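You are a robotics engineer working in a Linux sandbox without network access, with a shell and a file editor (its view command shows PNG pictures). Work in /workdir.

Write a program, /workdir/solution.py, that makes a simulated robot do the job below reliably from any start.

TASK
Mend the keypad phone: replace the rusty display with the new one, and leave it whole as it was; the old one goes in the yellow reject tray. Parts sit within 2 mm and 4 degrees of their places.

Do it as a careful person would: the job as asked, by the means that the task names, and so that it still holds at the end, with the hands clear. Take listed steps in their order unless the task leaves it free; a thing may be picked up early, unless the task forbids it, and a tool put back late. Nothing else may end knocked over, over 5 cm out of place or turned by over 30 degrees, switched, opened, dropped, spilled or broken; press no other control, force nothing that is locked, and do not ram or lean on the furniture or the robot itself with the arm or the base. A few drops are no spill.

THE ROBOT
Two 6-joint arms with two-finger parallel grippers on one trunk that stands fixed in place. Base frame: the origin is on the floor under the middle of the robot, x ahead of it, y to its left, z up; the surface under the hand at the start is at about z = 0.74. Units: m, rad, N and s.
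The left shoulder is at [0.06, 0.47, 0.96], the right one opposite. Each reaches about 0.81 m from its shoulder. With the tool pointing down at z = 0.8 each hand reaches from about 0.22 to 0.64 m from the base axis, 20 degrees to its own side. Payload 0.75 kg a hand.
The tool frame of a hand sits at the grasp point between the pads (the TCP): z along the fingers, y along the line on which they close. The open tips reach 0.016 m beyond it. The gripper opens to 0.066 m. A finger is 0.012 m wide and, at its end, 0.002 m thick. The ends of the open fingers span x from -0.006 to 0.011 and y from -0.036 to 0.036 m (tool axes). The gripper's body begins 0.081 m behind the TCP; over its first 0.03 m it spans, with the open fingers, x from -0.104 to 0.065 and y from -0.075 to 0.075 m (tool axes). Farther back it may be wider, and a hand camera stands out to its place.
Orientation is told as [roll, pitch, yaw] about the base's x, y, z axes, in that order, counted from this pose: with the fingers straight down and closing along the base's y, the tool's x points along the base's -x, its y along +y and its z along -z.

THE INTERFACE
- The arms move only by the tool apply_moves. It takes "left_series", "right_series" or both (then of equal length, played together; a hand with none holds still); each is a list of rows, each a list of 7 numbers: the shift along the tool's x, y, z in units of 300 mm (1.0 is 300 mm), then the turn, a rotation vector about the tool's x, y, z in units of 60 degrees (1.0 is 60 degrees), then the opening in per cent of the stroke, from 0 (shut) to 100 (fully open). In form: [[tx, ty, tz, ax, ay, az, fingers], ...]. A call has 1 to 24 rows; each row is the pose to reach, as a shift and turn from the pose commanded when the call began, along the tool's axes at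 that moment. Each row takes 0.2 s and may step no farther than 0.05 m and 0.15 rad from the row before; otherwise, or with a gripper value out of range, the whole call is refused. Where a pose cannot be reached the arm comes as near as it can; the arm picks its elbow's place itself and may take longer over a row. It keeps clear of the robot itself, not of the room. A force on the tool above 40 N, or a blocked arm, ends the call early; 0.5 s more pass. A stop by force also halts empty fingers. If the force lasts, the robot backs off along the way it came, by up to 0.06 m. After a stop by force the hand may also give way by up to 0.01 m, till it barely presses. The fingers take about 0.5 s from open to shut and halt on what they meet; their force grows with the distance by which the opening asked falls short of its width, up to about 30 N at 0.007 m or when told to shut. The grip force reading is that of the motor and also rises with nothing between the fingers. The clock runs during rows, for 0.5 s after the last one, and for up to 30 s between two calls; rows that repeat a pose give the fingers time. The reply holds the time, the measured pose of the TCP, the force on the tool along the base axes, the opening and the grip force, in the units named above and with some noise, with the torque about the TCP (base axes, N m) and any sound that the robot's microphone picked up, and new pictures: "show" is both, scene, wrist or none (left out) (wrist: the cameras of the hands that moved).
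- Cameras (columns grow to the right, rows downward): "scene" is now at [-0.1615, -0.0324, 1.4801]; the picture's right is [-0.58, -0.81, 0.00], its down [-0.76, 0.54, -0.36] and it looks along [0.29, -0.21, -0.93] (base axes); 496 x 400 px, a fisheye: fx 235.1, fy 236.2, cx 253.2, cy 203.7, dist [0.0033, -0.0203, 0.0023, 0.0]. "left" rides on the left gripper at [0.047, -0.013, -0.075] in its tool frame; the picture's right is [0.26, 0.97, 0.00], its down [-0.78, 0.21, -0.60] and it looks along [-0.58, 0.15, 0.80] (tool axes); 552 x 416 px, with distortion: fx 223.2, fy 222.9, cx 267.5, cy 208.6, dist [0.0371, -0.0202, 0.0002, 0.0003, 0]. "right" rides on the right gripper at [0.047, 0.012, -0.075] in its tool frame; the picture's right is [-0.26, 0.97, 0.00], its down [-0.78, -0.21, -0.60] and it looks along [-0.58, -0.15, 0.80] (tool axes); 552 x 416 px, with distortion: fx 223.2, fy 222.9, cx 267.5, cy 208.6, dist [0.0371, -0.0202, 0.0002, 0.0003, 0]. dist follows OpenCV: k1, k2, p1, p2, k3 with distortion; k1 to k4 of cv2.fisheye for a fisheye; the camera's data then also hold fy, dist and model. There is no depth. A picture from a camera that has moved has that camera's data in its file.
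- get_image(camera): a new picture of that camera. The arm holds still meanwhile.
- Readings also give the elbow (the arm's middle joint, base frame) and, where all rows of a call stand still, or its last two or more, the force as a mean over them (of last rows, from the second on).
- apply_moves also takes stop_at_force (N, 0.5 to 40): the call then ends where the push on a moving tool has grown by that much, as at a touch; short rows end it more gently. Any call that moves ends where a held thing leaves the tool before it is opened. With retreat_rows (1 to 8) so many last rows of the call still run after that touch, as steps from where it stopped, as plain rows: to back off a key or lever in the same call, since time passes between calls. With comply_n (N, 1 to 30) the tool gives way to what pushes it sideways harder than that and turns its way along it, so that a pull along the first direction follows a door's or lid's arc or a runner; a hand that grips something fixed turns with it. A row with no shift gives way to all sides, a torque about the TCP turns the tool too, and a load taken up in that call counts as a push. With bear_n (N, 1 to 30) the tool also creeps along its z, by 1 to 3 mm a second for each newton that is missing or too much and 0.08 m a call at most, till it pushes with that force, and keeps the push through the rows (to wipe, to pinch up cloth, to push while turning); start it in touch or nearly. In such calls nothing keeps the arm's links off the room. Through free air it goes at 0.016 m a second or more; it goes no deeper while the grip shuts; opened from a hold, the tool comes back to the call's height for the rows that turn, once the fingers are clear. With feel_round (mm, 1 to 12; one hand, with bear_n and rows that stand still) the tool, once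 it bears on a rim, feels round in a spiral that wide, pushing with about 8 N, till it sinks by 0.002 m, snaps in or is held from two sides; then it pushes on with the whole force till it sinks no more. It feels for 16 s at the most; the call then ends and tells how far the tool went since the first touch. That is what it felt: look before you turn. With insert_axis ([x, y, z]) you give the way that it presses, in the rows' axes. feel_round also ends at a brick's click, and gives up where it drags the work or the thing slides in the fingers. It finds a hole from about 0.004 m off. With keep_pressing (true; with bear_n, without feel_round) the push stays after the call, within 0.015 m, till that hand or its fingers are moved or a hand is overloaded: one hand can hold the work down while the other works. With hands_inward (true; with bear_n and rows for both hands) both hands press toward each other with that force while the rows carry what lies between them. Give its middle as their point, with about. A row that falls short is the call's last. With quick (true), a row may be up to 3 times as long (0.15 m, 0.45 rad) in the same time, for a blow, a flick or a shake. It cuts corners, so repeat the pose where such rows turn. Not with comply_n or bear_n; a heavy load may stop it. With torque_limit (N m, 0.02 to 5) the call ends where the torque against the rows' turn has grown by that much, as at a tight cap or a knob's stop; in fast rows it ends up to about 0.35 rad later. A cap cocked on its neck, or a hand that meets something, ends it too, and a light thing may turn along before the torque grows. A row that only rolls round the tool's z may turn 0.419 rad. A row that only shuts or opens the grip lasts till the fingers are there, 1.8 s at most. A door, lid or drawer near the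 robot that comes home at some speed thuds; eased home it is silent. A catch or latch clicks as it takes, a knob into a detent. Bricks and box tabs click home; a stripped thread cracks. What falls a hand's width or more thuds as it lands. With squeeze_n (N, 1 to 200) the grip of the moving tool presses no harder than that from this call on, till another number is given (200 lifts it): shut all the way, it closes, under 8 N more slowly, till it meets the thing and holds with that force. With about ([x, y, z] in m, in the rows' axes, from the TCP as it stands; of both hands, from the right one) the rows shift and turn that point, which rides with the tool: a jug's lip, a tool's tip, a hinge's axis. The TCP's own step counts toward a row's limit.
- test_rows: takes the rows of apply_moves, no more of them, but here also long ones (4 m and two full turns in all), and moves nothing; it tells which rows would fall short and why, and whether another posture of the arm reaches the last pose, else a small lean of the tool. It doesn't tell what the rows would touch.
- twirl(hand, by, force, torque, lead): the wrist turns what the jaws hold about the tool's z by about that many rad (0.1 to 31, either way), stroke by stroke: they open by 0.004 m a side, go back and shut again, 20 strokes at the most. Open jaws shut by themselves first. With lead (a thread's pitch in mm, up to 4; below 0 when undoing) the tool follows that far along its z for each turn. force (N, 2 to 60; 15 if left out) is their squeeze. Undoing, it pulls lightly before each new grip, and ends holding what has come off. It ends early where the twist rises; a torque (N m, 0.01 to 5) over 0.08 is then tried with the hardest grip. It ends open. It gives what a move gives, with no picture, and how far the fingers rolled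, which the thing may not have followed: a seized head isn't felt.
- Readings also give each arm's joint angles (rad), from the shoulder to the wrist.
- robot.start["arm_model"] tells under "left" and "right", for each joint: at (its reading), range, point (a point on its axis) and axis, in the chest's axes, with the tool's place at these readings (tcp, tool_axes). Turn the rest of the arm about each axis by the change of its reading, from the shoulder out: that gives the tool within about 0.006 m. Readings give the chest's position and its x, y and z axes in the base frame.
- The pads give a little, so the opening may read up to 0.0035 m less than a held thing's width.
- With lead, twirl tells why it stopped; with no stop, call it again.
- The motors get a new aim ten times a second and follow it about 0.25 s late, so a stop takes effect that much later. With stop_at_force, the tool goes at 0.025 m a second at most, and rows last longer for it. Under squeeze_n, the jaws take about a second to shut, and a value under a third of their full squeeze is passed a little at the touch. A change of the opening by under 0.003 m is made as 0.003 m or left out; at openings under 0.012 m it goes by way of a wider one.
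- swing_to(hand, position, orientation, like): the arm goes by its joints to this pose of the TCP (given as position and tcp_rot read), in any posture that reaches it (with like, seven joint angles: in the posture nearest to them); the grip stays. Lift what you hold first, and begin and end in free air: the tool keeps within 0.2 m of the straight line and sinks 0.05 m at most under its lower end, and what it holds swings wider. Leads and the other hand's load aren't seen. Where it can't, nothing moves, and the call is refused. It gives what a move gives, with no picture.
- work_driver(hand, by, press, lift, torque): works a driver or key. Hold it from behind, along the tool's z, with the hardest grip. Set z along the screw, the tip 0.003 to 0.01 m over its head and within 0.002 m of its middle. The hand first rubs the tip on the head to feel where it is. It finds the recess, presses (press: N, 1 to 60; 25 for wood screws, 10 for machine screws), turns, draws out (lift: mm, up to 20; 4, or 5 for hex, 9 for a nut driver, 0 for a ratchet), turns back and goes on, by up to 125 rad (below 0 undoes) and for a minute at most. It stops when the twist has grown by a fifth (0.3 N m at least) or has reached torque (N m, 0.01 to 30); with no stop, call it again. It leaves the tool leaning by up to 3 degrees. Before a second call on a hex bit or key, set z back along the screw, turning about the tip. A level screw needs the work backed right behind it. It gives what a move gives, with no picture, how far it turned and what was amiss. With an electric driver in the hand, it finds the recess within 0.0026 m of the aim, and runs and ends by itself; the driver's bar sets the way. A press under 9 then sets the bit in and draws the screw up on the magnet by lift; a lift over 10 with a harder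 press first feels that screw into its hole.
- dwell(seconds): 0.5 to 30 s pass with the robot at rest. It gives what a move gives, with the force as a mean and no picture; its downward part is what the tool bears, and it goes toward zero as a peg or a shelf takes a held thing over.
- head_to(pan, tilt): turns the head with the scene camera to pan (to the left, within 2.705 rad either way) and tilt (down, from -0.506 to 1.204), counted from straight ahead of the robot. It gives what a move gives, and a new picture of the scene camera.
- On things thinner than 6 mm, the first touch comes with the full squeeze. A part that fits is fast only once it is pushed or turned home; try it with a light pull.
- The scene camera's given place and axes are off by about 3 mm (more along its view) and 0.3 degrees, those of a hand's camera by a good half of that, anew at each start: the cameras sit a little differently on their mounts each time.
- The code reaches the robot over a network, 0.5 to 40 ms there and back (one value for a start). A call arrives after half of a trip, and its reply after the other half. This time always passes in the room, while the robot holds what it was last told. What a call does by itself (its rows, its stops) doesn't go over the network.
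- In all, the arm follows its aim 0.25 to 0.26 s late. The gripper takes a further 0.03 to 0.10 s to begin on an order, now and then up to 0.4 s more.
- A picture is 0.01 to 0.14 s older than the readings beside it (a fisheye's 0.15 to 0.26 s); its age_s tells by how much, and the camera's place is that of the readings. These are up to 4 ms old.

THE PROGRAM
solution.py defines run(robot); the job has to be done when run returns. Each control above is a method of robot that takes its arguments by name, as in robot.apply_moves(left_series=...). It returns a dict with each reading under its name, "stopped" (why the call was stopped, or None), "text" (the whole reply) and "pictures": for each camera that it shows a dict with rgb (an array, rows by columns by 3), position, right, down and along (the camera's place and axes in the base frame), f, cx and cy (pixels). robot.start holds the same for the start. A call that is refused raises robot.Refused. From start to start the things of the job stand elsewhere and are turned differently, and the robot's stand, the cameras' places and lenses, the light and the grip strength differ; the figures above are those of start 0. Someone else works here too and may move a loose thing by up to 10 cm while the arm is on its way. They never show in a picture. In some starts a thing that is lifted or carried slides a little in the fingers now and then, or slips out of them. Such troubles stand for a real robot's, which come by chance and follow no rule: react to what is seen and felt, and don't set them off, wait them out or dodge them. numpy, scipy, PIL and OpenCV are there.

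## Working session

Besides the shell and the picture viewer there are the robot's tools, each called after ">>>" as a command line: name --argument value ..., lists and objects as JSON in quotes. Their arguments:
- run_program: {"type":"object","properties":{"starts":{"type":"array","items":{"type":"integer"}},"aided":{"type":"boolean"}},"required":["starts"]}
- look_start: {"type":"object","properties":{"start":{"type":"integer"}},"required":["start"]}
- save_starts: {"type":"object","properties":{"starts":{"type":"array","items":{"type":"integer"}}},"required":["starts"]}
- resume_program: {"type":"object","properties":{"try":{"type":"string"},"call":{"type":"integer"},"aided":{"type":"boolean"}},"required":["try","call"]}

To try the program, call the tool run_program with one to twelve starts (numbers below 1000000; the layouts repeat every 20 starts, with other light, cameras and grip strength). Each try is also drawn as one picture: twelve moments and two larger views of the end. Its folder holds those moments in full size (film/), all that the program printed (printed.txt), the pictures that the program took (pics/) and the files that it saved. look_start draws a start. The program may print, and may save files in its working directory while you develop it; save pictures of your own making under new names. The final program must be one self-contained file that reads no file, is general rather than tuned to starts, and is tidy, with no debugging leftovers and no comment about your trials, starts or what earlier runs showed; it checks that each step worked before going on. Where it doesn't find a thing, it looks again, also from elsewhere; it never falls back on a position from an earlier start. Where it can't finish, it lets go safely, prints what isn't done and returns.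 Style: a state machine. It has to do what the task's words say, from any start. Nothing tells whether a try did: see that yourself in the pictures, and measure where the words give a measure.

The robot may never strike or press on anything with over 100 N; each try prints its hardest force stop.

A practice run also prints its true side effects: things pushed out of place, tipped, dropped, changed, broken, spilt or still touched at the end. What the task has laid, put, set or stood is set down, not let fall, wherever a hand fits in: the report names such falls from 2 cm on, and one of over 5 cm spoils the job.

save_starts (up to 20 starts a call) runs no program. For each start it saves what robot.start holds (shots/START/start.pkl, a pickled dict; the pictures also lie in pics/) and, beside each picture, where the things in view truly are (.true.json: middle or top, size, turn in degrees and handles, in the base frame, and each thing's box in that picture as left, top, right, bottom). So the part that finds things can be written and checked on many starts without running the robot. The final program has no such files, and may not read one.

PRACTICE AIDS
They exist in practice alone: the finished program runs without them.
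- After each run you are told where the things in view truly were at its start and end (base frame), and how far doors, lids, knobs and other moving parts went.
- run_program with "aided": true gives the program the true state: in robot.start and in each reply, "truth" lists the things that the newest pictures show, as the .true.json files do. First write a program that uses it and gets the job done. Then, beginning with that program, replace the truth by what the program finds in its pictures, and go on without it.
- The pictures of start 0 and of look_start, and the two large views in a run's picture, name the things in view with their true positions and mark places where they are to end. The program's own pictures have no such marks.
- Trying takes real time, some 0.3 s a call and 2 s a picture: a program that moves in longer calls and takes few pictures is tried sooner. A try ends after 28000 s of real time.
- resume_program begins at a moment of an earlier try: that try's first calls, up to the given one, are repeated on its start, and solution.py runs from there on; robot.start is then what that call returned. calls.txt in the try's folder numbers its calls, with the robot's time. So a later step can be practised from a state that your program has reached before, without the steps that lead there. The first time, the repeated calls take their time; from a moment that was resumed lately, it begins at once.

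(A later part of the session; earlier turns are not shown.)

View /workdir/pics/all_right.png

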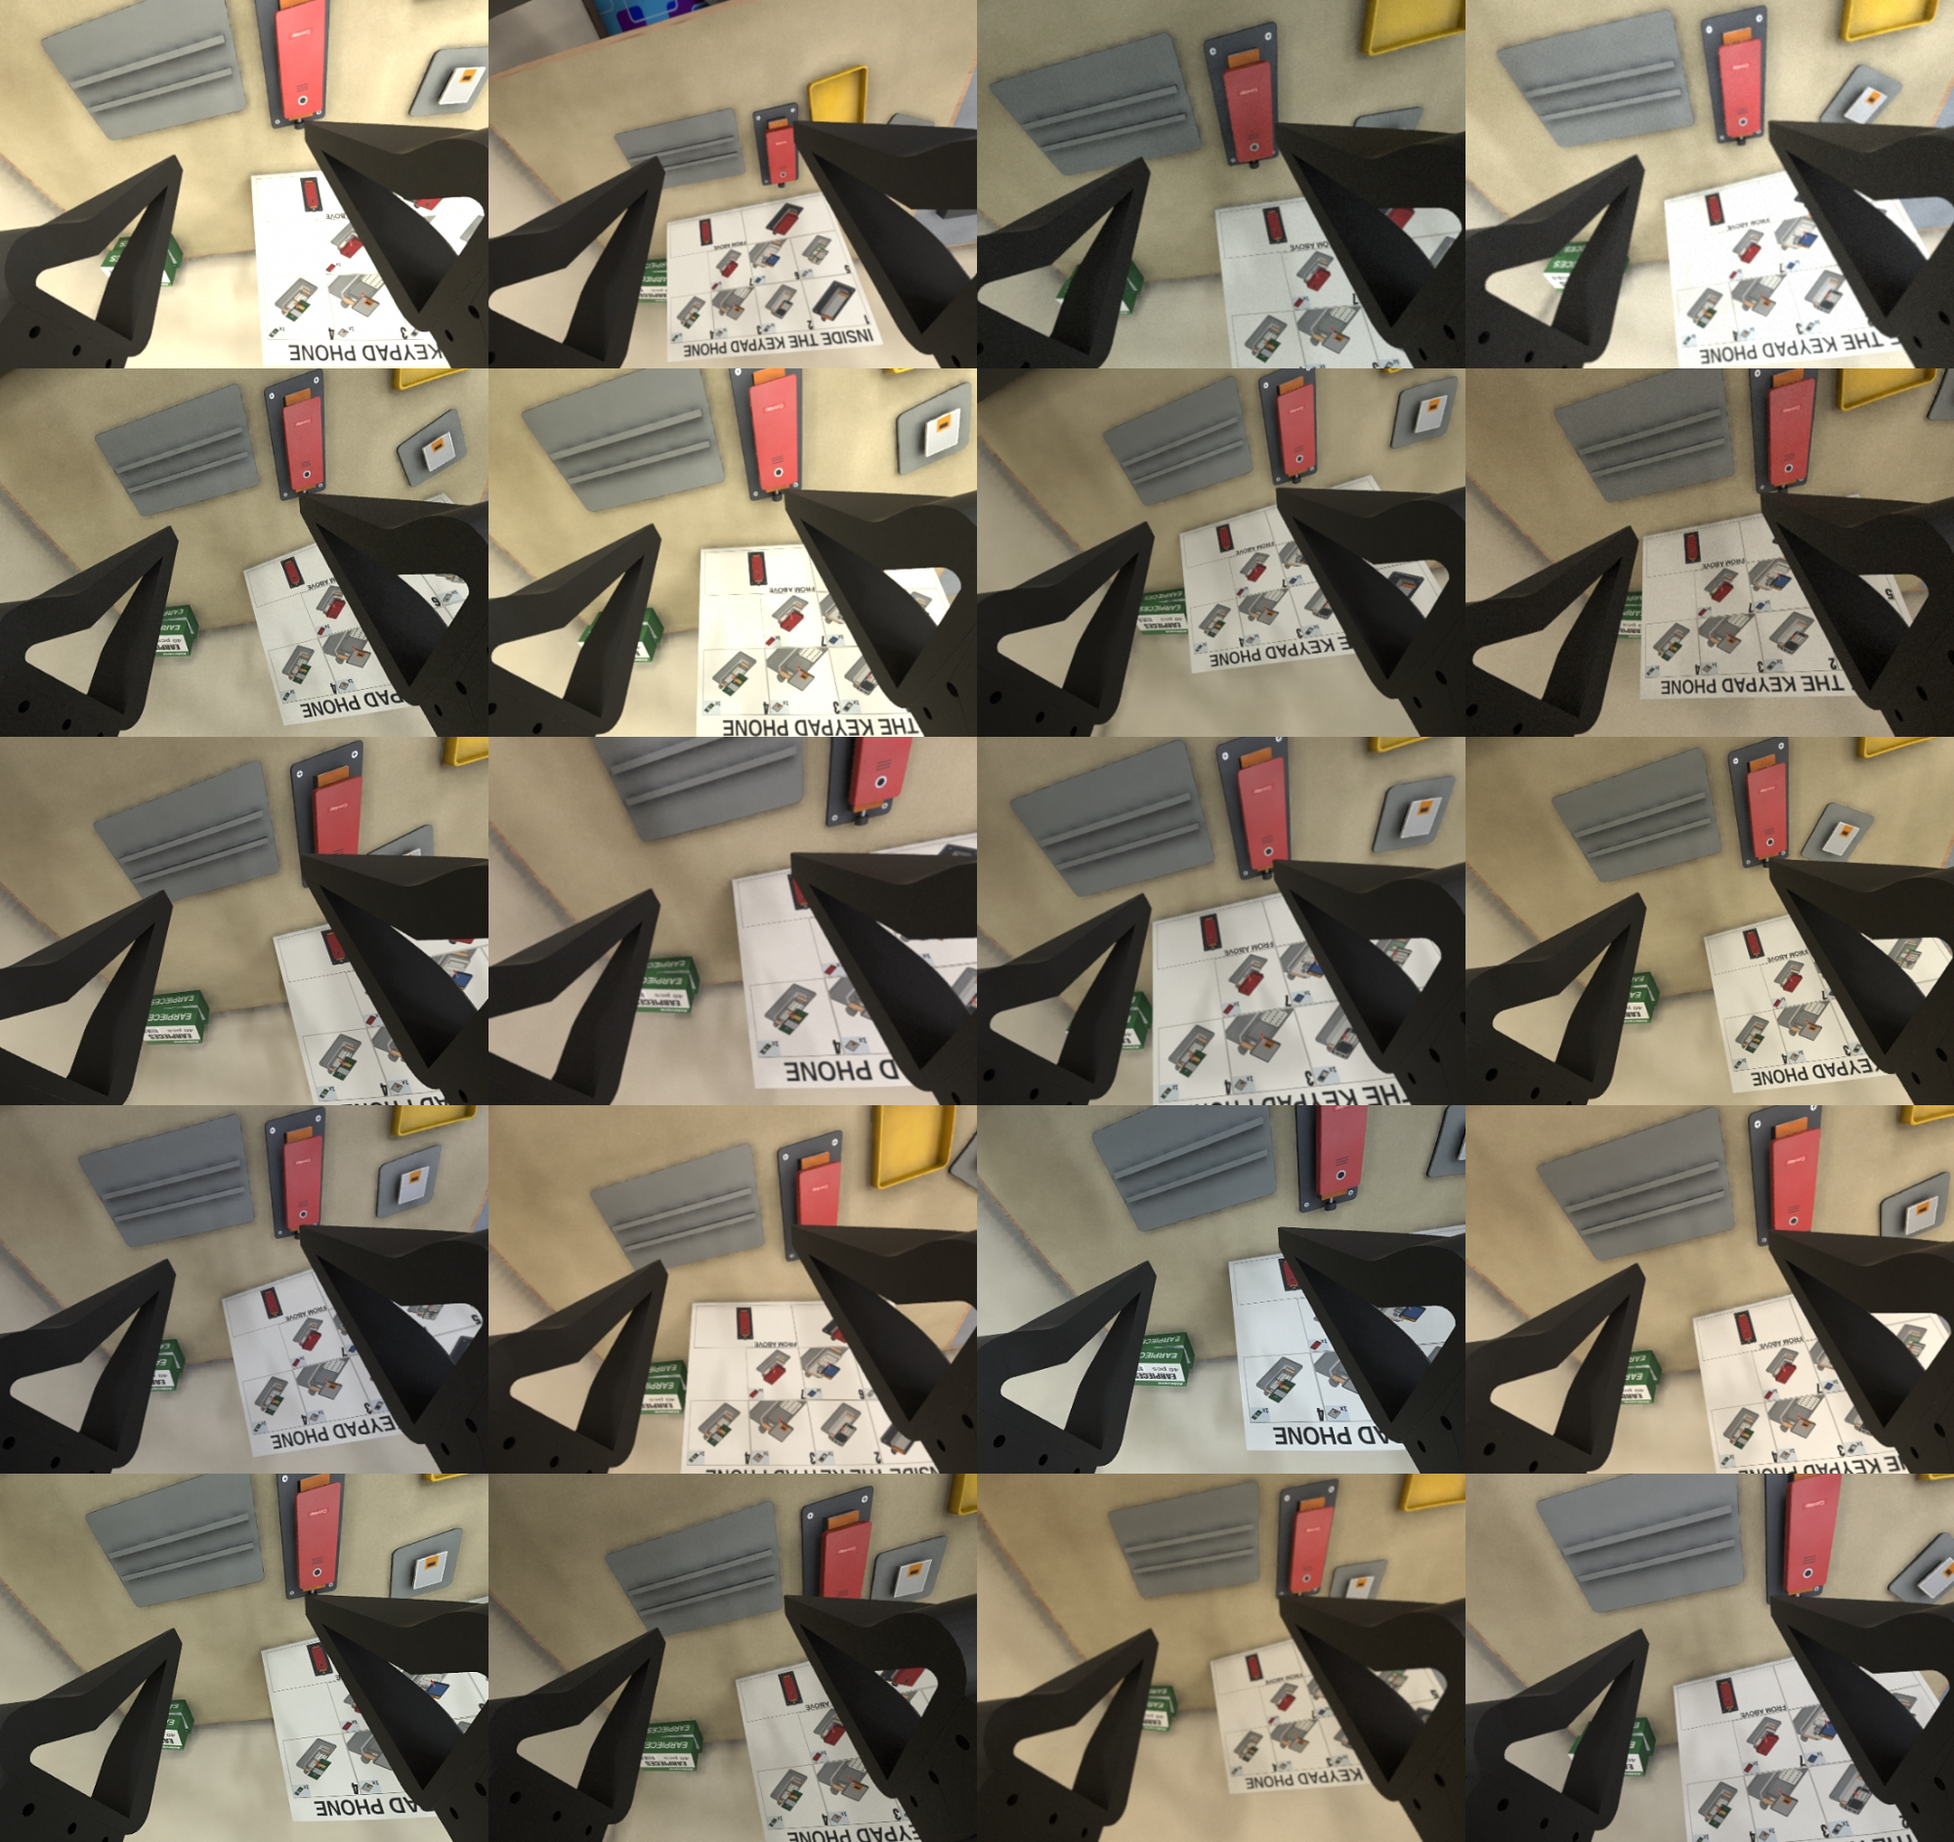

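View /workdir/pics/all_scene.png

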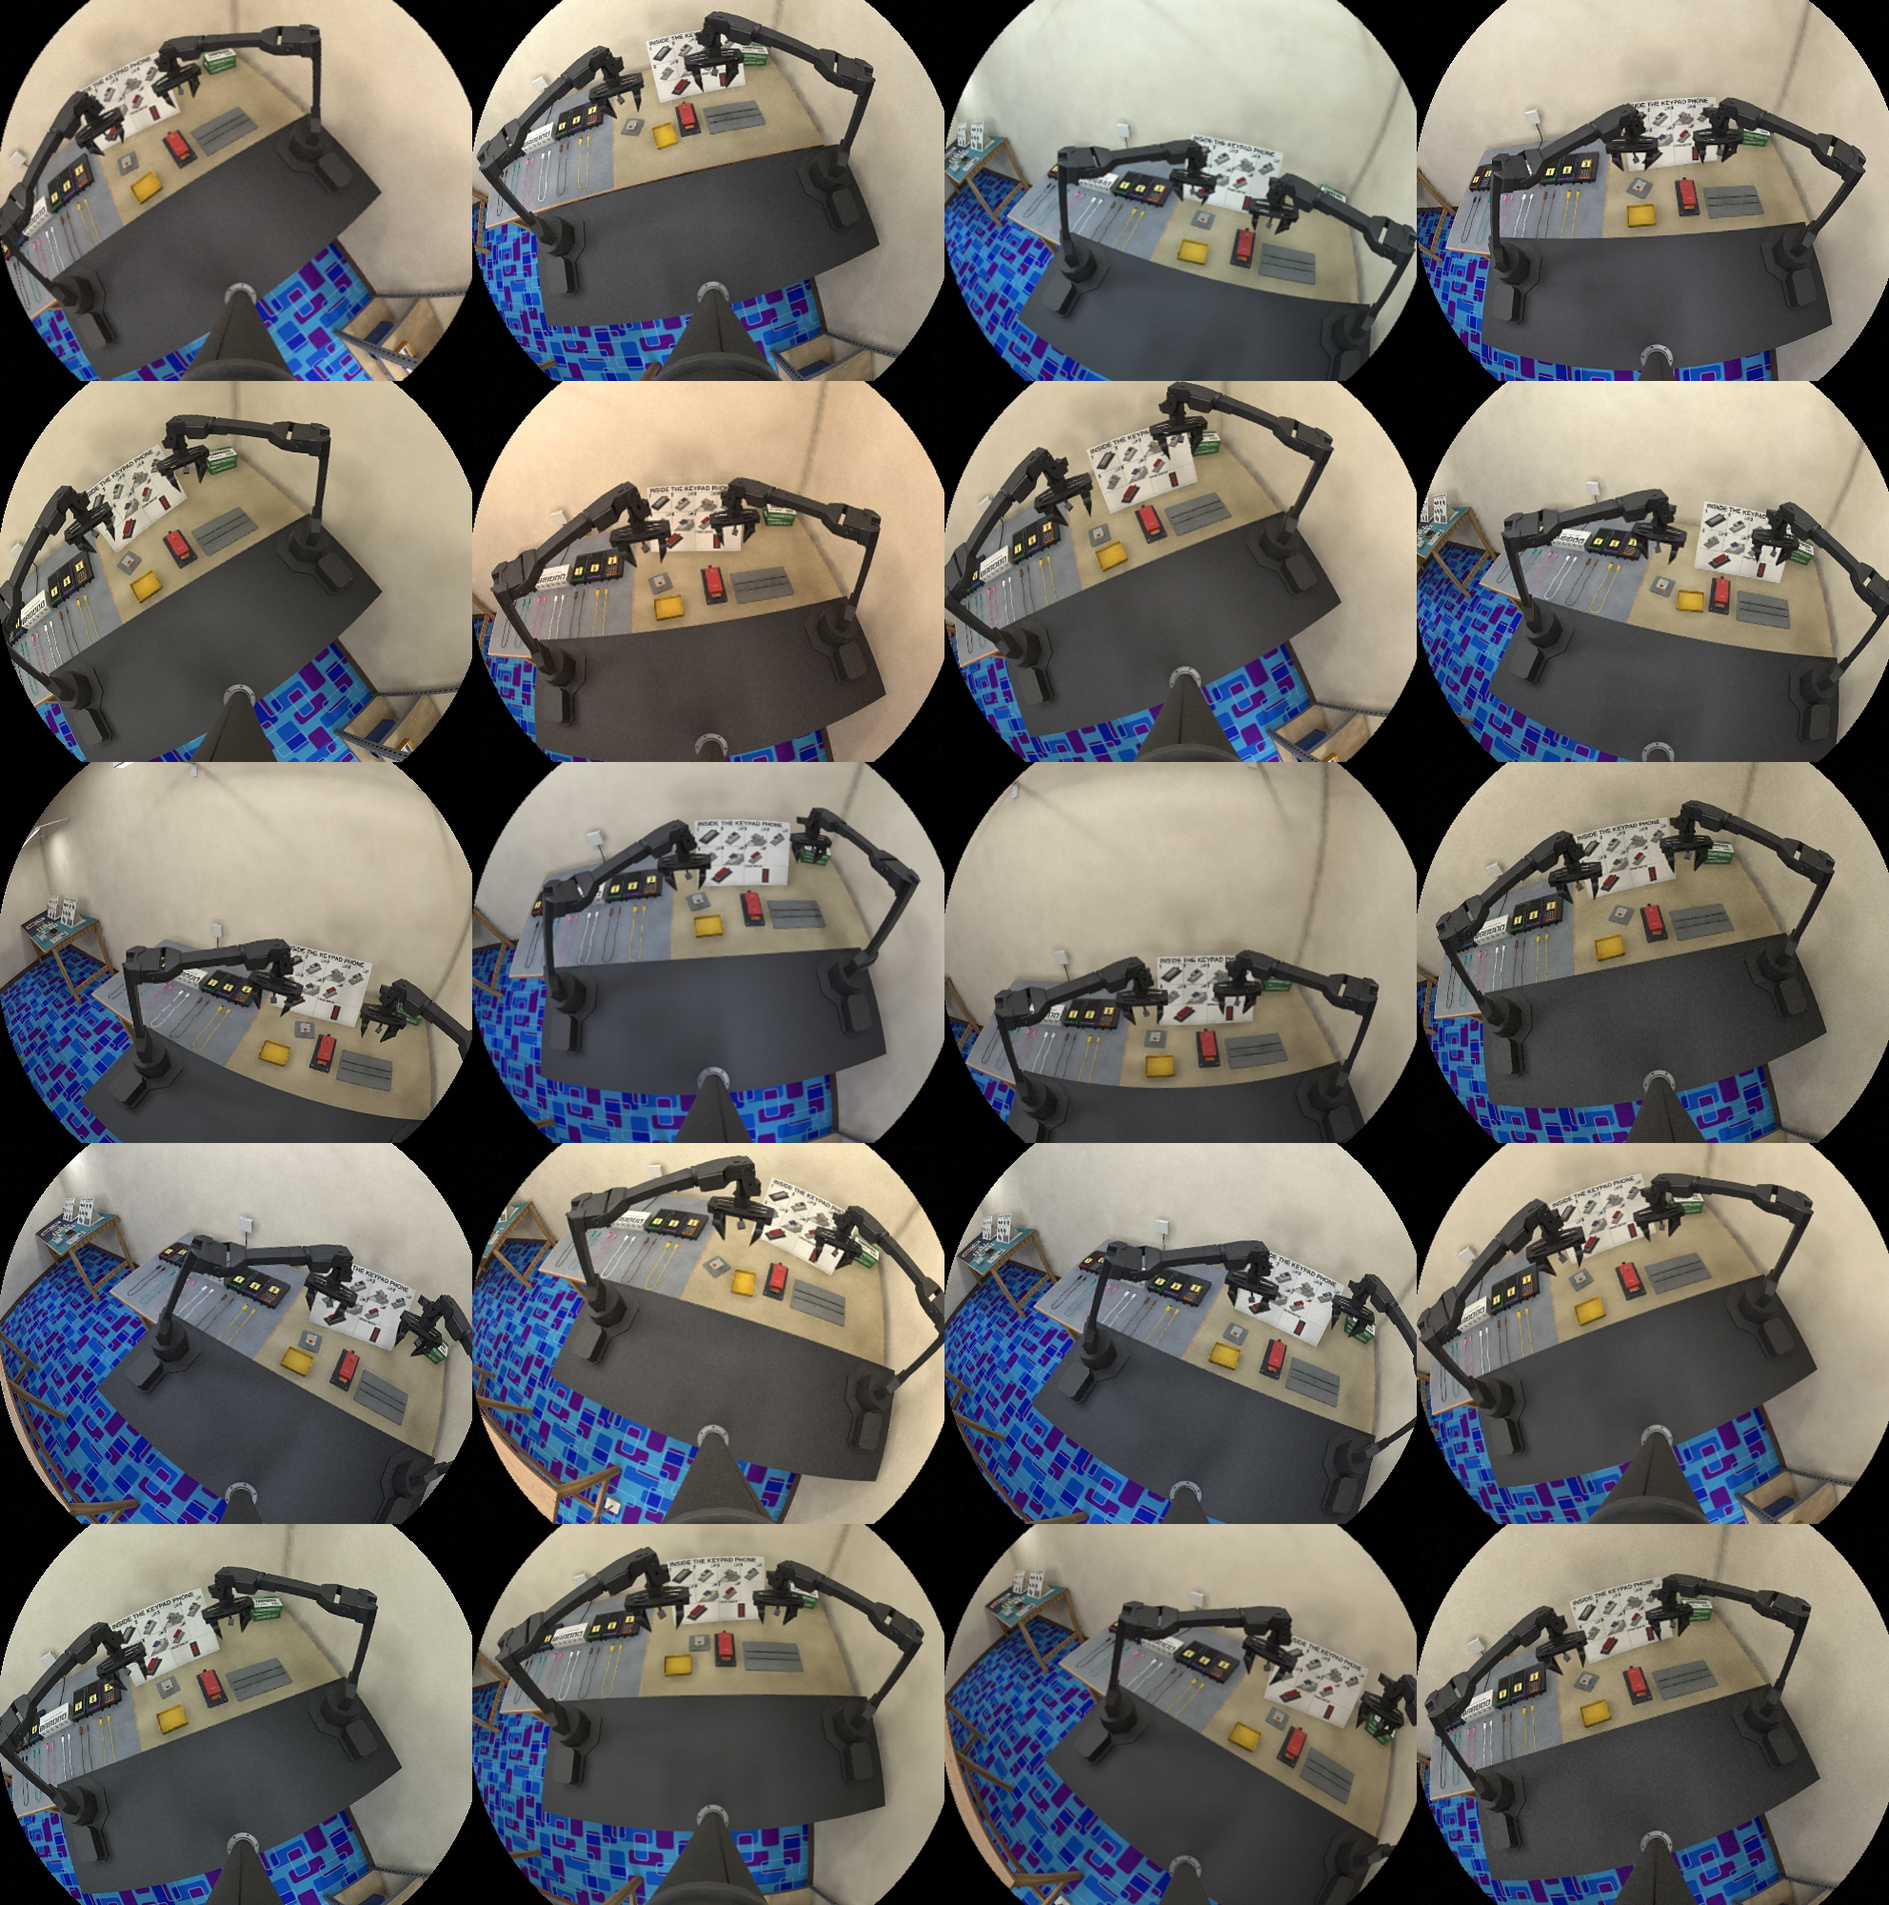

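```bash
mkdir -p /workdir/dev; cd /workdir; cat > dev/base.py <<'E'
import numpy as np, cv2, pickle, json
from scipy.spatial.transform import Rotation as Rot
R0 = np.diag([-1.0, 1.0, -1.0])
def rpy2R(r): return Rot.from_euler('xyz', r).as_matrix() @ R0
def R2rpy(R): return Rot.from_matrix(R @ R0).as_euler('xyz')
np.set_printoptions(precision=4, suppress=True, linewidth=200)
LOG=[]
class Arm:
    def __init__(s, robot, side):
        s.r=robot; s.side=side; s.take(robot.start); s.cp=s.p.copy(); s.cR=s.R.copy(); s.g=min(100,s.w/0.066*100)
    def take(s, rep):
        s.rep=rep; k=s.side
        s.p=np.array(rep[k+'_position']); s.R=rpy2R(rep[k+'_tcp_rot']); s.w=rep[k+'_width']; s.f=np.array(rep[k+'_force'])
        s.q=np.array(rep[k+'_joint angles'])
    def step(s, dp, dR=None, g=None, speed=0.03, hold=0, n=None, **kw):
        """shift in base axes, turn as base rotvec"""
        dp=np.array(dp,float); dR=np.zeros(3) if dR is None else np.array(dR,float)
        if g is not None: s.g=g
        n=n or max(1,int(np.ceil(max(np.linalg.norm(dp)/speed, np.linalg.norm(dR)/0.12))))
        t=s.cR.T@dp/0.3; a=s.cR.T@dR/(np.pi/3)
        rows=[[*(t*(i/n)),*(a*(i/n)),s.g] for i in list(range(1,n+1))+[n]*hold]
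        rows=[[float(x) for x in r] for r in rows]
        rep=s.r.apply_moves(**{s.side+'_series':rows},**kw)
        s.cp=s.cp+dp; s.cR=Rot.from_rotvec(dR).as_matrix()@s.cR
        s.take(rep)
        if rep['stopped']: print('STOP',rep['stopped'])
        return rep
    def go(s,p,rpy=None,**kw):
        R=s.cR if rpy is None else rpy2R(rpy)
        return s.step(np.array(p)-s.cp, Rot.from_matrix(R@s.cR.T).as_rotvec(),**kw)
    def say(s,tag=''):
        print(tag,s.side,'t',s.rep['clock'],'p',s.p,'rpy',R2rpy(s.R),'err',(s.p-s.cp)*1000,'f',s.f,'w',s.w,'gf',s.rep[s.side+'_finger_force'])
    def pic(s,tag=''):
        rep=s.r.get_image(camera=s.side); s.take(rep); LOG.append((tag,s.side,rep)); return rep
def dump():
    pickle.dump(LOG,open('log.pkl','wb'))
def truth(rep,name):
    for t in rep['truth']:
        if t['name']==name: return t
E
cat > dev/x1.py <<'E'
def run(robot):
    print(type(robot.start['truth']), str(robot.start['truth'])[:600])
    R=Arm(robot,'right'); L=Arm(robot,'left')
    L.go([0.3,0.3,1.0],[0,0,0]); L.say()
    for z,x in [(0.98,0.55),(0.9,0.5)]:
        for y in ([-0.14,-0.04,0.06,0.16] if z>0.95 else [0.16,0.06,-0.04,-0.14]):
            R.go([x+0.05+y*0.14,y,z+0.03],[0,-0.75,0.0]); R.say(); rep=R.pic('leaf')
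    print(rep['text'])
    R.go([0.40,-0.11,0.9],[0,0,0]); R.say(); R.pic('top')
    R.go([0.43,-0.11,0.83],[0,0,0]); R.say(); R.pic('top')
    R.go([0.385,-0.11,0.82],[0,0,0]); R.say(); R.pic('top')
    R.go([0.385,-0.06,0.83],[0,0,1.57]); R.say(); R.pic('side')
    R.go([0.385,-0.12,0.83],[0,-0.5,1.57]); R.say(); R.pic('side')
    R.go([0.385,-0.12,0.9],[0,0,0]); R.say()
    R.go([0.48,0.107,0.82],[0,0,0]); R.say(); rep=R.pic('disp')
    print(rep['truth'])
    R.go([0.40,-0.31,0.86],[0,0,0]); R.say(); R.pic('board')
    dump()
E
cat dev/base.py dev/x1.py > solution.py
```

```text
(no output)
```

>>> run_program --starts '[0]' --aided true

```text
start 0: the program crashed; ended at 4 s after 3 calls; force stops 0; side effects: none; picture: runs/003_start0/film.png
truly, at the start (base frame, m): new display middle [0.464, 0.107, 0.757], turned -99.0 degrees; front shell middle [0.385, -0.11, 0.771], turned -90.0 degrees; battery cover middle [0.385, -0.11, 0.778], turned -90.0 degrees; rejects top [0.305, 0.08, 0.744], turned -87.0 degrees; yellow reject tray middle [0.305, 0.08, 0.751], turned -87.0 degrees; parts board middle [0.355, -0.31, 0.747], turned -90.0 degrees; parts board middle [0.464, 0.107, 0.747], turned -98.0 degrees; yellow small plug middle [0.431, 0.354, 0.744], turned -90.0 degrees; leaflet middle [0.686, -0.011, 0.873], turned -98.0 degrees; orange keypad phone middle [0.546, 0.328, 0.772], turned -90.0 degrees; yellow lead middle [0.289, 0.375, 0.742]; yellow wide plug middle [0.431, 0.396, 0.744], turned -90.0 degrees
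truly, at the end (base frame, m): new display middle [0.464, 0.107, 0.757], turned -99.0 degrees; front shell middle [0.385, -0.11, 0.771], turned -90.0 degrees; battery cover middle [0.385, -0.11, 0.778], turned -90.0 degrees; rejects top [0.305, 0.08, 0.744], turned -87.0 degrees; leaflet middle [0.686, -0.011, 0.873], turned -98.0 degrees; yellow lead middle [0.289, 0.375, 0.742]; yellow small plug middle [0.431, 0.354, 0.744], turned -90.0 degrees; yellow wide plug middle [0.431, 0.396, 0.744], turned -90.0 degrees; brown pin plug middle [0.435, 0.472, 0.744], turned -90.0 degrees; orange keypad phone middle [0.546, 0.328, 0.772], turned -90.0 degrees; yellow reject tray middle [0.305, 0.08, 0.751], turned -87.0 degrees; parts board middle [0.464, 0.107, 0.747], turned -98.0 degrees; purple phone middle [0.567, 0.416, 0.772], turned -90.0 degrees; parts board middle [0.355, -0.31, 0.747], turned -90.0 degrees; green phone middle [0.564, 0.504, 0.772], turned -90.0 degrees
<class 'list'> [{'name': 'new display', 'centre': [0.464, 0.107, 0.757], 'size': [0.038, 0.046, 0.004], 'yaw': -99.0, 'tilt': 0, 'foot_top_z': [0.755, 0.759]}, {'name': 'front shell', 'centre': [0.385, -0.11, 0.771], 'size': [0.05, 0.116, 0.011], 'yaw': -90.0, 'tilt': 0, 'foot_top_z': [0.766, 0.777]}, {'name': 'battery cover', 'centre': [0.385, -0.11, 0.778], 'size': [0.05, 0.116, 0.016], 'yaw': -90.0, 'tilt': 0, 'foot_top_z': [0.77, 0.785]}, {'name': 'rejects', 'top': [0.305, 0.08, 0.744], 'size': [0.104, 0.084], 'yaw': -87.0}, {'name': 'yellow reject tray', 'centre': [0.305, 0.08, 0.751], 'size': [0.11, 0.
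 left t 2.1 p [0.3001 0.2983 0.9993] rpy [0.002 0.009 0.002] err [ 0.1 -1.7 -0.7] f [ 2.5 -1.5  0.3] w 0.066 gf 0.0
 right t 4.3 p [ 0.5773 -0.1401  1.0093] rpy [-0.002 -0.738  0.002] err [-3.1 -0.1 -0.7] f [-2.9 -2.2 -1. ] w 0.066 gf 0.1
Traceback (most recent call last):
  File "solution.py", line 46, in run
    R.go([x+0.05+y*0.14,y,z+0.03],[0,-0.75,0.0]); R.say(); rep=R.pic('leaf')
                                                               ~~~~~^^^^^^^^
  File "solution.py", line 34, in pic
    rep=s.r.get_image(camera=s.side); s.take(rep); LOG.append((tag,s.side,rep)); return rep
                                      ~~~~~~^^^^^
  File "solution.py", line 13, in take
    s.p=np.array(rep[k+'_position']); s.R=rpy2R(rep[k+'_tcp_rot']); s.w=rep[k+'_width']; s.f=np.array(rep[k+'_force'])
                 ~~~^^^^^^^^^^^^^^^
KeyError: 'right_position'
```

```bash
cd /workdir; python3 - <<'E'
s=open('dev/base.py').read()
s=s.replace("rep=s.r.get_image(camera=s.side); s.take(rep); LOG.append((tag,s.side,rep)); return rep","rep=dict(s.rep); rep.update(s.r.get_image(camera=s.side)); LOG.append((tag,s.side,rep)); return rep")
open('dev/base.py','w').write(s)
E
cat dev/base.py dev/x1.py > solution.py; ls runs/003_start0; cat runs/003_start0/calls.txt
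```

```text
calls.txt
film
film.png
pics
printed.txt
solution.py
1 2.1 s apply_moves
2 4.3 s apply_moves
3 4.3 s get_image
```

>>> run_program --starts '[0]' --aided true

```text
start 0: the program ran to its end; ended at 31 s after 32 calls; force stops 0; side effects: none; picture: runs/004_start0/film.png
truly, at the start (base frame, m): new display middle [0.464, 0.107, 0.757], turned -99.0 degrees; front shell middle [0.385, -0.11, 0.771], turned -90.0 degrees; battery cover middle [0.385, -0.11, 0.778], turned -90.0 degrees; rejects top [0.305, 0.08, 0.744], turned -87.0 degrees; yellow reject tray middle [0.305, 0.08, 0.751], turned -87.0 degrees; parts board middle [0.355, -0.31, 0.747], turned -90.0 degrees; parts board middle [0.464, 0.107, 0.747], turned -98.0 degrees; yellow small plug middle [0.431, 0.354, 0.744], turned -90.0 degrees; leaflet middle [0.686, -0.011, 0.873], turned -98.0 degrees; orange keypad phone middle [0.546, 0.328, 0.772], turned -90.0 degrees; yellow lead middle [0.289, 0.375, 0.742]; yellow wide plug middle [0.431, 0.396, 0.744], turned -90.0 degrees
truly, at the end (base frame, m): new display middle [0.464, 0.107, 0.757], turned -99.0 degrees; front shell middle [0.385, -0.11, 0.771], turned -90.0 degrees; battery cover middle [0.385, -0.11, 0.778], turned -90.0 degrees; rejects top [0.305, 0.08, 0.744], turned -87.0 degrees; parts board middle [0.355, -0.31, 0.747], turned -90.0 degrees; yellow lead middle [0.289, 0.375, 0.742]; yellow small plug middle [0.431, 0.354, 0.744], turned -90.0 degrees; yellow wide plug middle [0.431, 0.396, 0.744], turned -90.0 degrees; brown pin plug middle [0.435, 0.472, 0.744], turned -90.0 degrees; orange keypad phone middle [0.546, 0.328, 0.772], turned -90.0 degrees; yellow reject tray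 middle [0.305, 0.08, 0.751], turned -87.0 degrees; parts board middle [0.464, 0.107, 0.747], turned -98.0 degrees; purple phone middle [0.567, 0.416, 0.772], turned -90.0 degrees; earpieces box middle [0.75, -0.536, 0.807], turned -103.0 degrees; earpieces box middle [0.75, -0.53, 0.762], turned -96.0 degrees; green phone middle [0.564, 0.504, 0.772], turned -90.0 degrees
 0.8995] rpy [0.012 0.    0.   ] err [ -32.6 -216.4   -0.5] f [-2.1 -1.  -0.2] w 0.066 gf 0.0
 right t 27.6 p [ 0.4465 -0.1099  0.821 ] rpy [0.005 0.002 0.002] err [ -33.5 -216.9    1. ] f [-3.  -3.2  0.4] w 0.066 gf 0.0
[{'name': 'new display', 'centre': [0.464, 0.107, 0.757], 'size': [0.038, 0.046, 0.004], 'yaw': -99.0, 'tilt': 0, 'foot_top_z': [0.755, 0.759]}, {'name': 'front shell', 'centre': [0.385, -0.11, 0.771], 'size': [0.05, 0.116, 0.011], 'yaw': -90.0, 'tilt': 0, 'foot_top_z': [0.766, 0.777]}, {'name': 'battery cover', 'centre': [0.385, -0.11, 0.778], 'size': [0.05, 0.116, 0.016], 'yaw': -90.0, 'tilt': 0, 'foot_top_z': [0.77, 0.785]}, {'name': 'rejects', 'top': [0.305, 0.08, 0.744], 'size': [0.104, 0.084], 'yaw': -87.0}, {'name': 'parts board', 'centre': [0.464, 0.107, 0.747], 'size': [0.09, 0.09, 0.015], 'yaw': -98.0, 'tilt': 0, 'foot_top_z': [0.74, 0.755]}, {'name': 'parts board', 'centre': [0.355, -0.31, 0.747], 'size': [0.25, 0.15, 0.015], 'yaw': -90.0, 'tilt': 0, 'foot_top_z': [0.74, 0.755]}, {'name': 'yellow reject tray', 'centre': [0.305, 0.08, 0.751], 'size': [0.11, 0.09, 0.022], 'yaw': -87.0, 'tilt': 0, 'foot_top_z': [0.74, 0.762]}, {'name': 'leaflet', 'centre': [0.686, -0.011, 0.873], 'size': [0.42, 0.193, 0.265], 'yaw': -98.0, 'tilt': 0, 'foot_top_z': [0.74, 1.005]}, {'name': 'yellow lead', 'centre': [0.289, 0.375, 0.742], 'corners': [[0.409, 0.354, 0.744], [0.405, 0.396, 0.744], [0.187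, 0.39, 0.742], [0.189, 0.357, 0.742]], 'top_z': 0.744}, {'name': 'yellow small plug', 'centre': [0.431, 0.354, 0.744], 'size': [0.012, 0.008, 0.03], 'yaw': -90.0, 'tilt': 90, 'foot_top_z': [0.74, 0.748]}, {'name': 'yellow wide plug', 'centre': [0.431, 0.396, 0.744], 'size': [0.016, 0.009, 0.037], 'yaw': -90.0, 'tilt': 90, 'foot_top_z': [0.74, 0.749]}, {'name': 'brown pin plug', 'centre': [0.435, 0.472, 0.744], 'size': [0.008, 0.008, 0.038], 'yaw': -90.0, 'tilt': 90, 'foot_top_z': [0.74, 0.748]}, {'name': 'orange keypad phone', 'centre': [0.546, 0.328, 0.772], 'size': [0.048, 0.112, 0.014], 'yaw': -90.0, 'tilt': 0, 'foot_top_z': [0.765, 0.779]}, {'name': 'purple phone', 'centre': [0.567, 0.416, 0.772], 'size': [0.074, 0.154, 0.014], 'yaw': -90.0, 'tilt': 0, 'foot_top_z': [0.765, 0.779]}, {'name': 'green phone', 'centre': [0.564, 0.504, 0.772], 'size': [0.072, 0.148, 0.014], 'yaw': -90.0, 'tilt': 0, 'foot_top_z': [0.765, 0.779]}]
 right t 31.1 p [ 0.3704 -0.5233  0.8537] rpy [0.017 0.005 0.002] err [ -29.6 -213.3   -6.3] f [ 2.8 -0.1 -0.8] w 0.066 gf 0.0
```

```bash
cd /workdir; cut -c1-260 runs/004_start0/printed.txt; ls runs/004_start0 runs/004_start0/pics
```

```text
<class 'list'> [{'name': 'new display', 'centre': [0.464, 0.107, 0.757], 'size': [0.038, 0.046, 0.004], 'yaw': -99.0, 'tilt': 0, 'foot_top_z': [0.755, 0.759]}, {'name': 'front shell', 'centre': [0.385, -0.11, 0.771], 'size': [0.05, 0.116, 0.011], 'yaw': -90.0,
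 left t 2.1 p [0.3001 0.2983 0.9993] rpy [0.002 0.009 0.002] err [ 0.1 -1.7 -0.7] f [ 2.5 -1.5  0.3] w 0.066 gf 0.0
 right t 4.3 p [ 0.5773 -0.1401  1.0093] rpy [-0.002 -0.738  0.002] err [-3.1 -0.1 -0.7] f [-2.9 -2.2 -1. ] w 0.066 gf 0.1
 right t 5.8 p [ 0.5918 -0.0566  1.0084] rpy [-0.005 -0.745  0.004] err [ -2.6 -16.6  -1.6] f [ 0.7  1.8 -0.1] w 0.066 gf 0.2
 right t 6.6 p [ 0.5919 -0.0564  1.0116] rpy [ 0.003 -0.751 -0.002] err [ -16.5 -116.4    1.6] f [-1.6 -2.1 -0.5] w 0.066 gf 0.2
 right t 7.3 p [ 0.5922 -0.0561  1.0104] rpy [ 0.003 -0.751 -0.004] err [ -30.2 -216.1    0.4] f [-1.3 -2.1 -0.3] w 0.066 gf 0.0
 right t 8.7 p [ 0.541  -0.0563  0.9146] rpy [-0.021 -0.729  0.012] err [ -31.4 -216.3  -15.4] f [ 4.1  4.4 -1.4] w 0.066 gf 0.0
 right t 10.0 p [ 0.5277 -0.1551  0.9188] rpy [-0.012 -0.733  0.003] err [ -30.7 -215.1  -11.2] f [ 2.   3.  -1.6] w 0.066 gf 0.1
 right t 11.3 p [ 0.5135 -0.2556  0.9222] rpy [ 0.    -0.737 -0.007] err [ -30.9 -215.6   -7.8] f [ 3.   2.2 -1.6] w 0.066 gf 0.1
 right t 12.7 p [ 0.5001 -0.3554  0.9242] rpy [ 0.003 -0.738 -0.004] err [ -30.3 -215.4   -5.8] f [ 2.5  1.5 -0.9] w 0.066 gf 0.0
taken
 right t 14.7 p [ 0.3681 -0.3272  0.8996] rpy [ 0.005 -0.007  0.   ] err [ -31.9 -217.2   -0.4] f [-2.1 -1.9 -0.1] w 0.066 gf 0.0
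 right t 15.9 p [ 0.3965 -0.3257  0.8307] rpy [0.007 0.    0.002] err [ -33.5 -215.7    0.7] f [-2.6 -1.8  0.5] w 0.066 gf 0.0
 right t 16.8 p [ 0.3562 -0.325   0.8167] rpy [0.005 0.007 0.004] err [ -28.8 -215.    -3.3] f [ 1.7  0.5 -1.5] w 0.066 gf 0.1
 right t 20.1 p [ 0.3526 -0.2766  0.8306] rpy [-0.002 -0.007  1.566] err [ -32.4 -216.6    0.6] f [-1.3 -2.4  0.5] w 0.066 gf 0.0
 right t 21.8 p [ 0.3561 -0.3331  0.8292] rpy [-0.012 -0.505  1.585] err [ -28.9 -213.1   -0.8] f [ 0.9  1.1 -0.5] w 0.066 gf 0.1
 right t 25.2 p [ 0.3524 -0.3364  0.8995] rpy [0.012 0.    0.   ] err [ -32.6 -216.4   -0.5] f [-2.1 -1.  -0.2] w 0.066 gf 0.0
 right t 27.6 p [ 0.4465 -0.1099  0.821 ] rpy [0.005 0.002 0.002] err [ -33.5 -216.9    1. ] f [-3.  -3.2  0.4] w 0.066 gf 0.0
[{'name': 'new display', 'centre': [0.464, 0.107, 0.757], 'size': [0.038, 0.046, 0.004], 'yaw': -99.0, 'tilt': 0, 'foot_top_z': [0.755, 0.759]}, {'name': 'front shell', 'centre': [0.385, -0.11, 0.771], 'size': [0.05, 0.116, 0.011], 'yaw': -90.0, 'tilt': 0, 'fo
 right t 31.1 p [ 0.3704 -0.5233  0.8537] rpy [0.017 0.005 0.002] err [ -29.6 -213.3   -6.3] f [ 2.8 -0.1 -0.8] w 0.066 gf 0.0
runs/004_start0:
calls.txt
film
film.png
log.pkl
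pics
printed.txt
solution.py

runs/004_start0/pics:
000_left.json
000_left.png
000_right.json
000_right.png
000_scene.json
000_scene.png
003_right.json
003_right.png
006_right.json
006_right.png
008_right.json
008_right.png
010_right.json
010_right.png
012_right.json
012_right.png
014_right.json
014_right.png
017_right.json
017_right.png
019_right.json
019_right.png
021_right.json
021_right.png
023_right.json
023_right.png
026_right.json
026_right.png
028_right.json
028_right.png
030_right.json
030_right.png
034_right.json
034_right.png
037_right.json
037_right.png
```

```bash
cd /workdir; python3 -c "
import cv2,numpy as np
ims=[cv2.rotate(cv2.imread(f'runs/004_start0/pics/{n}_right.png'),cv2.ROTATE_180) for n in ['003','006','012','014']]
cv2.imwrite('pics/v.png',cv2.resize(np.vstack([np.hstack(ims[:2]),np.hstack(ims[2:])]),None,fx=1.4,fy=1.4,interpolation=cv2.INTER_CUBIC))"
```

```text
(no output)
```

View /workdir/pics/v.png

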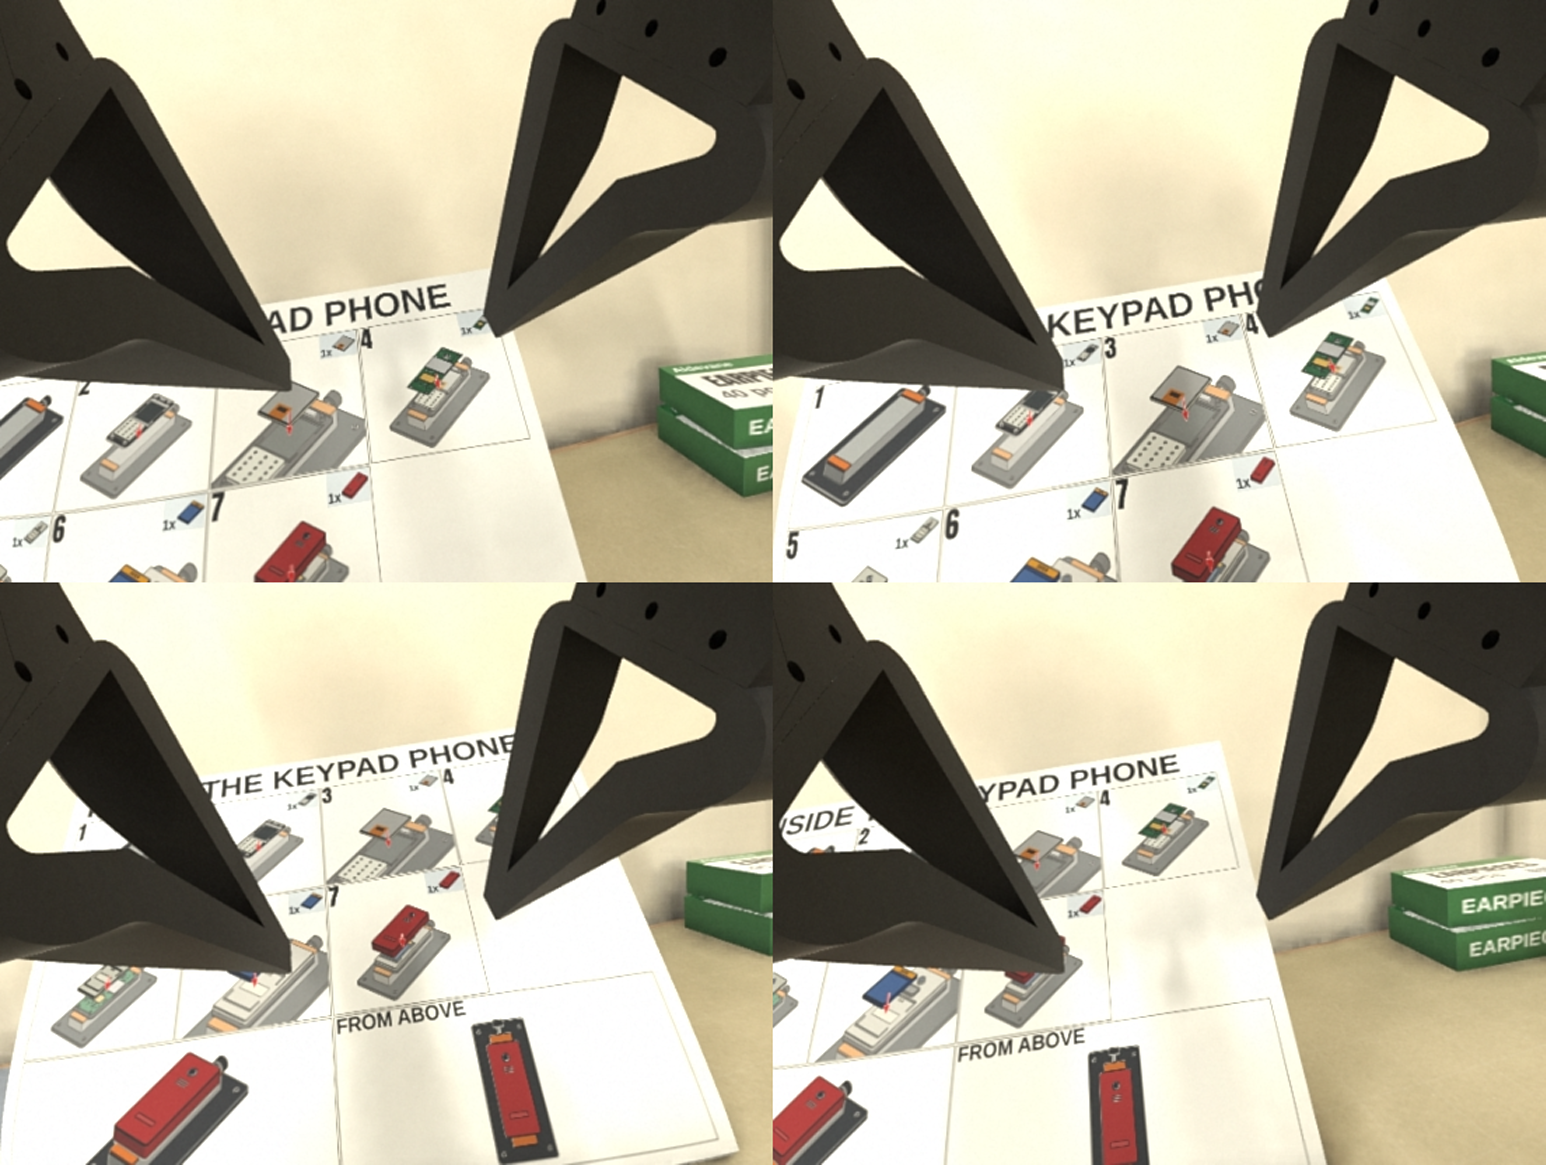

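```bash
cd /workdir; cat > dev/x1.py <<'E'
def run(robot):
    R=Arm(robot,'right'); L=Arm(robot,'left')
    L.go([0.3,0.3,1.0],[0,0,0]); L.say()
    # leaflet of start 6
    c=np.array([0.612,-0.177,0.873]); up=np.array([0.589,0,0.808]); n=np.array([-0.808,0,0.589])
    for v,ys in [(0.10,[-0.25,-0.14,-0.06]),(0.03,[-0.06,-0.14,-0.22])]:
        for y in ys:
            p=c+up*(v+0.045)+n*0.03; p[1]=y
            R.go(p,[0,-0.8,0.0]); R.say(); rep=R.pic('leaf')
    R.go([0.40,-0.11,0.9],[0,0,0]); R.say(); R.pic('top')
    R.go([0.43,-0.11,0.83],[0,0,0]); R.say(); R.pic('top')
    R.go([0.385,-0.11,0.82],[0,0,0]); R.say(); R.pic('top')
    R.go([0.385,-0.09,0.83],[0,0,1.57]); R.say(); R.pic('side')
    R.go([0.385,-0.14,0.83],[0,-0.7,1.57]); R.say(); R.pic('side')
    R.go([0.385,-0.12,0.9],[0,0,0]); R.say()
    R.go([0.40,-0.31,0.86],[0,0,0]); R.say(); R.pic('board')
    L.go([0.45,0.107,0.80],[0,0,0]); L.say(); rep=L.pic('disp')
    L.go([0.43,0.107,0.81],[0,-0.6,0]); L.say(); rep=L.pic('disp')
    dump()
E
cat dev/base.py dev/x1.py > solution.py
cat > tile.py <<'E'
import sys,cv2,numpy as np,glob
# tile.py run cols scale [crop x0,y0,x1,y1] names...
run=glob.glob(f'runs/{sys.argv[1]}_*')[0]; cols=int(sys.argv[2]); sc=float(sys.argv[3]); a=sys.argv[4:]
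crop=None
if ',' in a[0]: crop=list(map(int,a[0].split(','))); a=a[1:]
ims=[]
for n in a:
    for f in sorted(glob.glob(f'{run}/pics/{n}*.png')):
        im=cv2.imread(f)
        if im.shape[0]!=416: im=cv2.resize(im,(552,416))
        if crop: im=im[crop[1]:crop[3],crop[0]:crop[2]]
        im=cv2.resize(im,None,fx=sc,fy=sc,interpolation=cv2.INTER_CUBIC)
        cv2.putText(im,f.split('/')[-1][:-4],(3,14),0,0.5,(255,0,255),1); ims.append(im)
while len(ims)%cols: ims.append(ims[0]*0)
cv2.imwrite('pics/v.png',np.vstack([np.hstack(ims[i:i+cols]) for i in range(0,len(ims),cols)]))
E
```

```text
(no output)
```

>>> run_program --starts '[6]' --aided true

```text
start 6: the program ran to its end; ended at 30 s after 30 calls; force stops 0; side effects: none; picture: runs/005_start6/film.png
truly, at the start (base frame, m): new display middle [0.429, 0.104, 0.757], turned -92.0 degrees; front shell middle [0.385, -0.11, 0.771], turned -90.0 degrees; battery cover middle [0.385, -0.11, 0.778], turned -90.0 degrees; rejects top [0.305, 0.08, 0.744], turned -87.0 degrees; yellow reject tray middle [0.305, 0.08, 0.751], turned -87.0 degrees; parts board middle [0.355, -0.31, 0.747], turned -90.0 degrees; parts board middle [0.429, 0.104, 0.747], turned -91.0 degrees; leaflet middle [0.612, -0.177, 0.873], turned -89.0 degrees; yellow lead middle [0.289, 0.375, 0.742]
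truly, at the end (base frame, m): new display middle [0.429, 0.104, 0.757], turned -92.0 degrees; battery cover middle [0.385, -0.11, 0.778], turned -90.0 degrees; rejects top [0.305, 0.08, 0.744], turned -87.0 degrees; parts board middle [0.429, 0.104, 0.747], turned -91.0 degrees; yellow reject tray middle [0.305, 0.08, 0.751], turned -87.0 degrees; parts board middle [0.355, -0.31, 0.747], turned -90.0 degrees; orange keypad phone middle [0.546, 0.328, 0.772], turned -90.0 degrees; yellow wide plug middle [0.431, 0.396, 0.744], turned -90.0 degrees; yellow lead middle [0.289, 0.375, 0.742]; leaflet middle [0.645, -0.164, 0.873], turned -83.0 degrees; purple phone middle [0.567, 0.416, 0.772], turned -90.0 degrees; earpieces box middle [0.75, -0.536, 0.807], turned -103.0 degrees; earpieces box middle [0.75, -0.53, 0.762], turned -96.0 degrees; green phone middle [0.564, 0.504, 0.772], turned -90.0 degrees
 left t 2.4 p [0.3003 0.2999 1.0008] rpy [0.    0.009 0.002] err [ 0.3 -0.1  0.8] f [ 1.7 -1.2 -0.1] w 0.066 gf 0.1
 right t 5.3 p [ 0.6688 -0.2482  1.0128] rpy [ 0.005 -0.792 -0.001] err [-4.365  1.8    4.97 ] f [-4.4 -1.5  2.4] w 0.0658 gf 0.0
 right t 6.7 p [ 0.6717 -0.1372  1.0073] rpy [ 0.    -0.792  0.003] err [-1.465  2.8   -0.53 ] f [-3.1 -2.4  0.2] w 0.066 gf 0.1
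 right t 7.4 p [ 0.6719 -0.1373  1.0077] rpy [ 0.004 -0.792 -0.002] err [ -1.265 -77.3    -0.13 ] f [-2.1 -1.2 -0.1] w 0.066 gf 0.1
 right t 8.6 p [ 0.6304 -0.1366  0.9342] rpy [-0.014 -0.775  0.009] err [ -1.535 -76.6   -17.07 ] f [4.1 4.5 0.2] w 0.066 gf 0.1
 right t 9.8 p [ 0.6306 -0.2186  0.9357] rpy [-0.007 -0.775 -0.003] err [ -1.335 -78.6   -15.57 ] f [ 3.4  2.9 -0.4] w 0.066 gf 0.1
 right t 10.9 p [ 0.6326 -0.2987  0.9372] rpy [-0.003 -0.775 -0.004] err [  0.665 -78.7   -14.07 ] f [ 3.8  1.9 -1.3] w 0.066 gf 0.1
 right t 13.3 p [ 0.3988 -0.1877  0.9031] rpy [ 0.003 -0.007  0.005] err [ -1.2 -77.7   3.1] f [-0.2  0.1  0.5] w 0.066 gf 0.1
 right t 14.4 p [ 0.4262 -0.1905  0.8303] rpy [-0.003  0.005  0.   ] err [ -3.8 -80.5   0.3] f [-2.2 -1.3  1. ] w 0.066 gf 0.1
 right t 15.3 p [ 0.3834 -0.1886  0.8124] rpy [-0.011  0.016  0.005] err [ -1.6 -78.6  -7.6] f [ 3.1  2.4 -1.5] w 0.066 gf 0.0
 right t 18.7 p [ 0.382  -0.1713  0.8258] rpy [0.005 0.009 1.568] err [ -3.  -81.3  -4.2] f [ 0.  -1.6 -0.7] w 0.066 gf 0.0
 right t 20.4 p [ 0.3847 -0.2172  0.8299] rpy [-0.002 -0.696  1.579] err [ -0.3 -77.2  -0.1] f [ 1.6  0.1 -0.6] w 0.066 gf 0.0
 right t 24.0 p [ 0.3828 -0.1985  0.9006] rpy [ 0.    -0.003  0.002] err [ -2.2 -78.5   0.6] f [-1.3 -0.4  0. ] w 0.066 gf 0.1
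 right t 25.9 p [ 0.3978 -0.3862  0.8588] rpy [ 0.001  0.017 -0.004] err [ -2.2 -76.2  -1.2] f [ 3.   0.6 -1.2] w 0.066 gf 0.0
 left t 28.6 p [0.4473 0.1083 0.8026] rpy [-0.003  0.005  0.002] err [-2.7  1.3  2.6] f [-3.1  1.9  0.2] w 0.066 gf 0.0
 left t 30.2 p [0.4277 0.1083 0.8006] rpy [ 0.007 -0.581  0.005] err [-2.3  1.3 -9.4] f [ 1.7 -3.2 -0.8] w 0.066 gf 0.1
```

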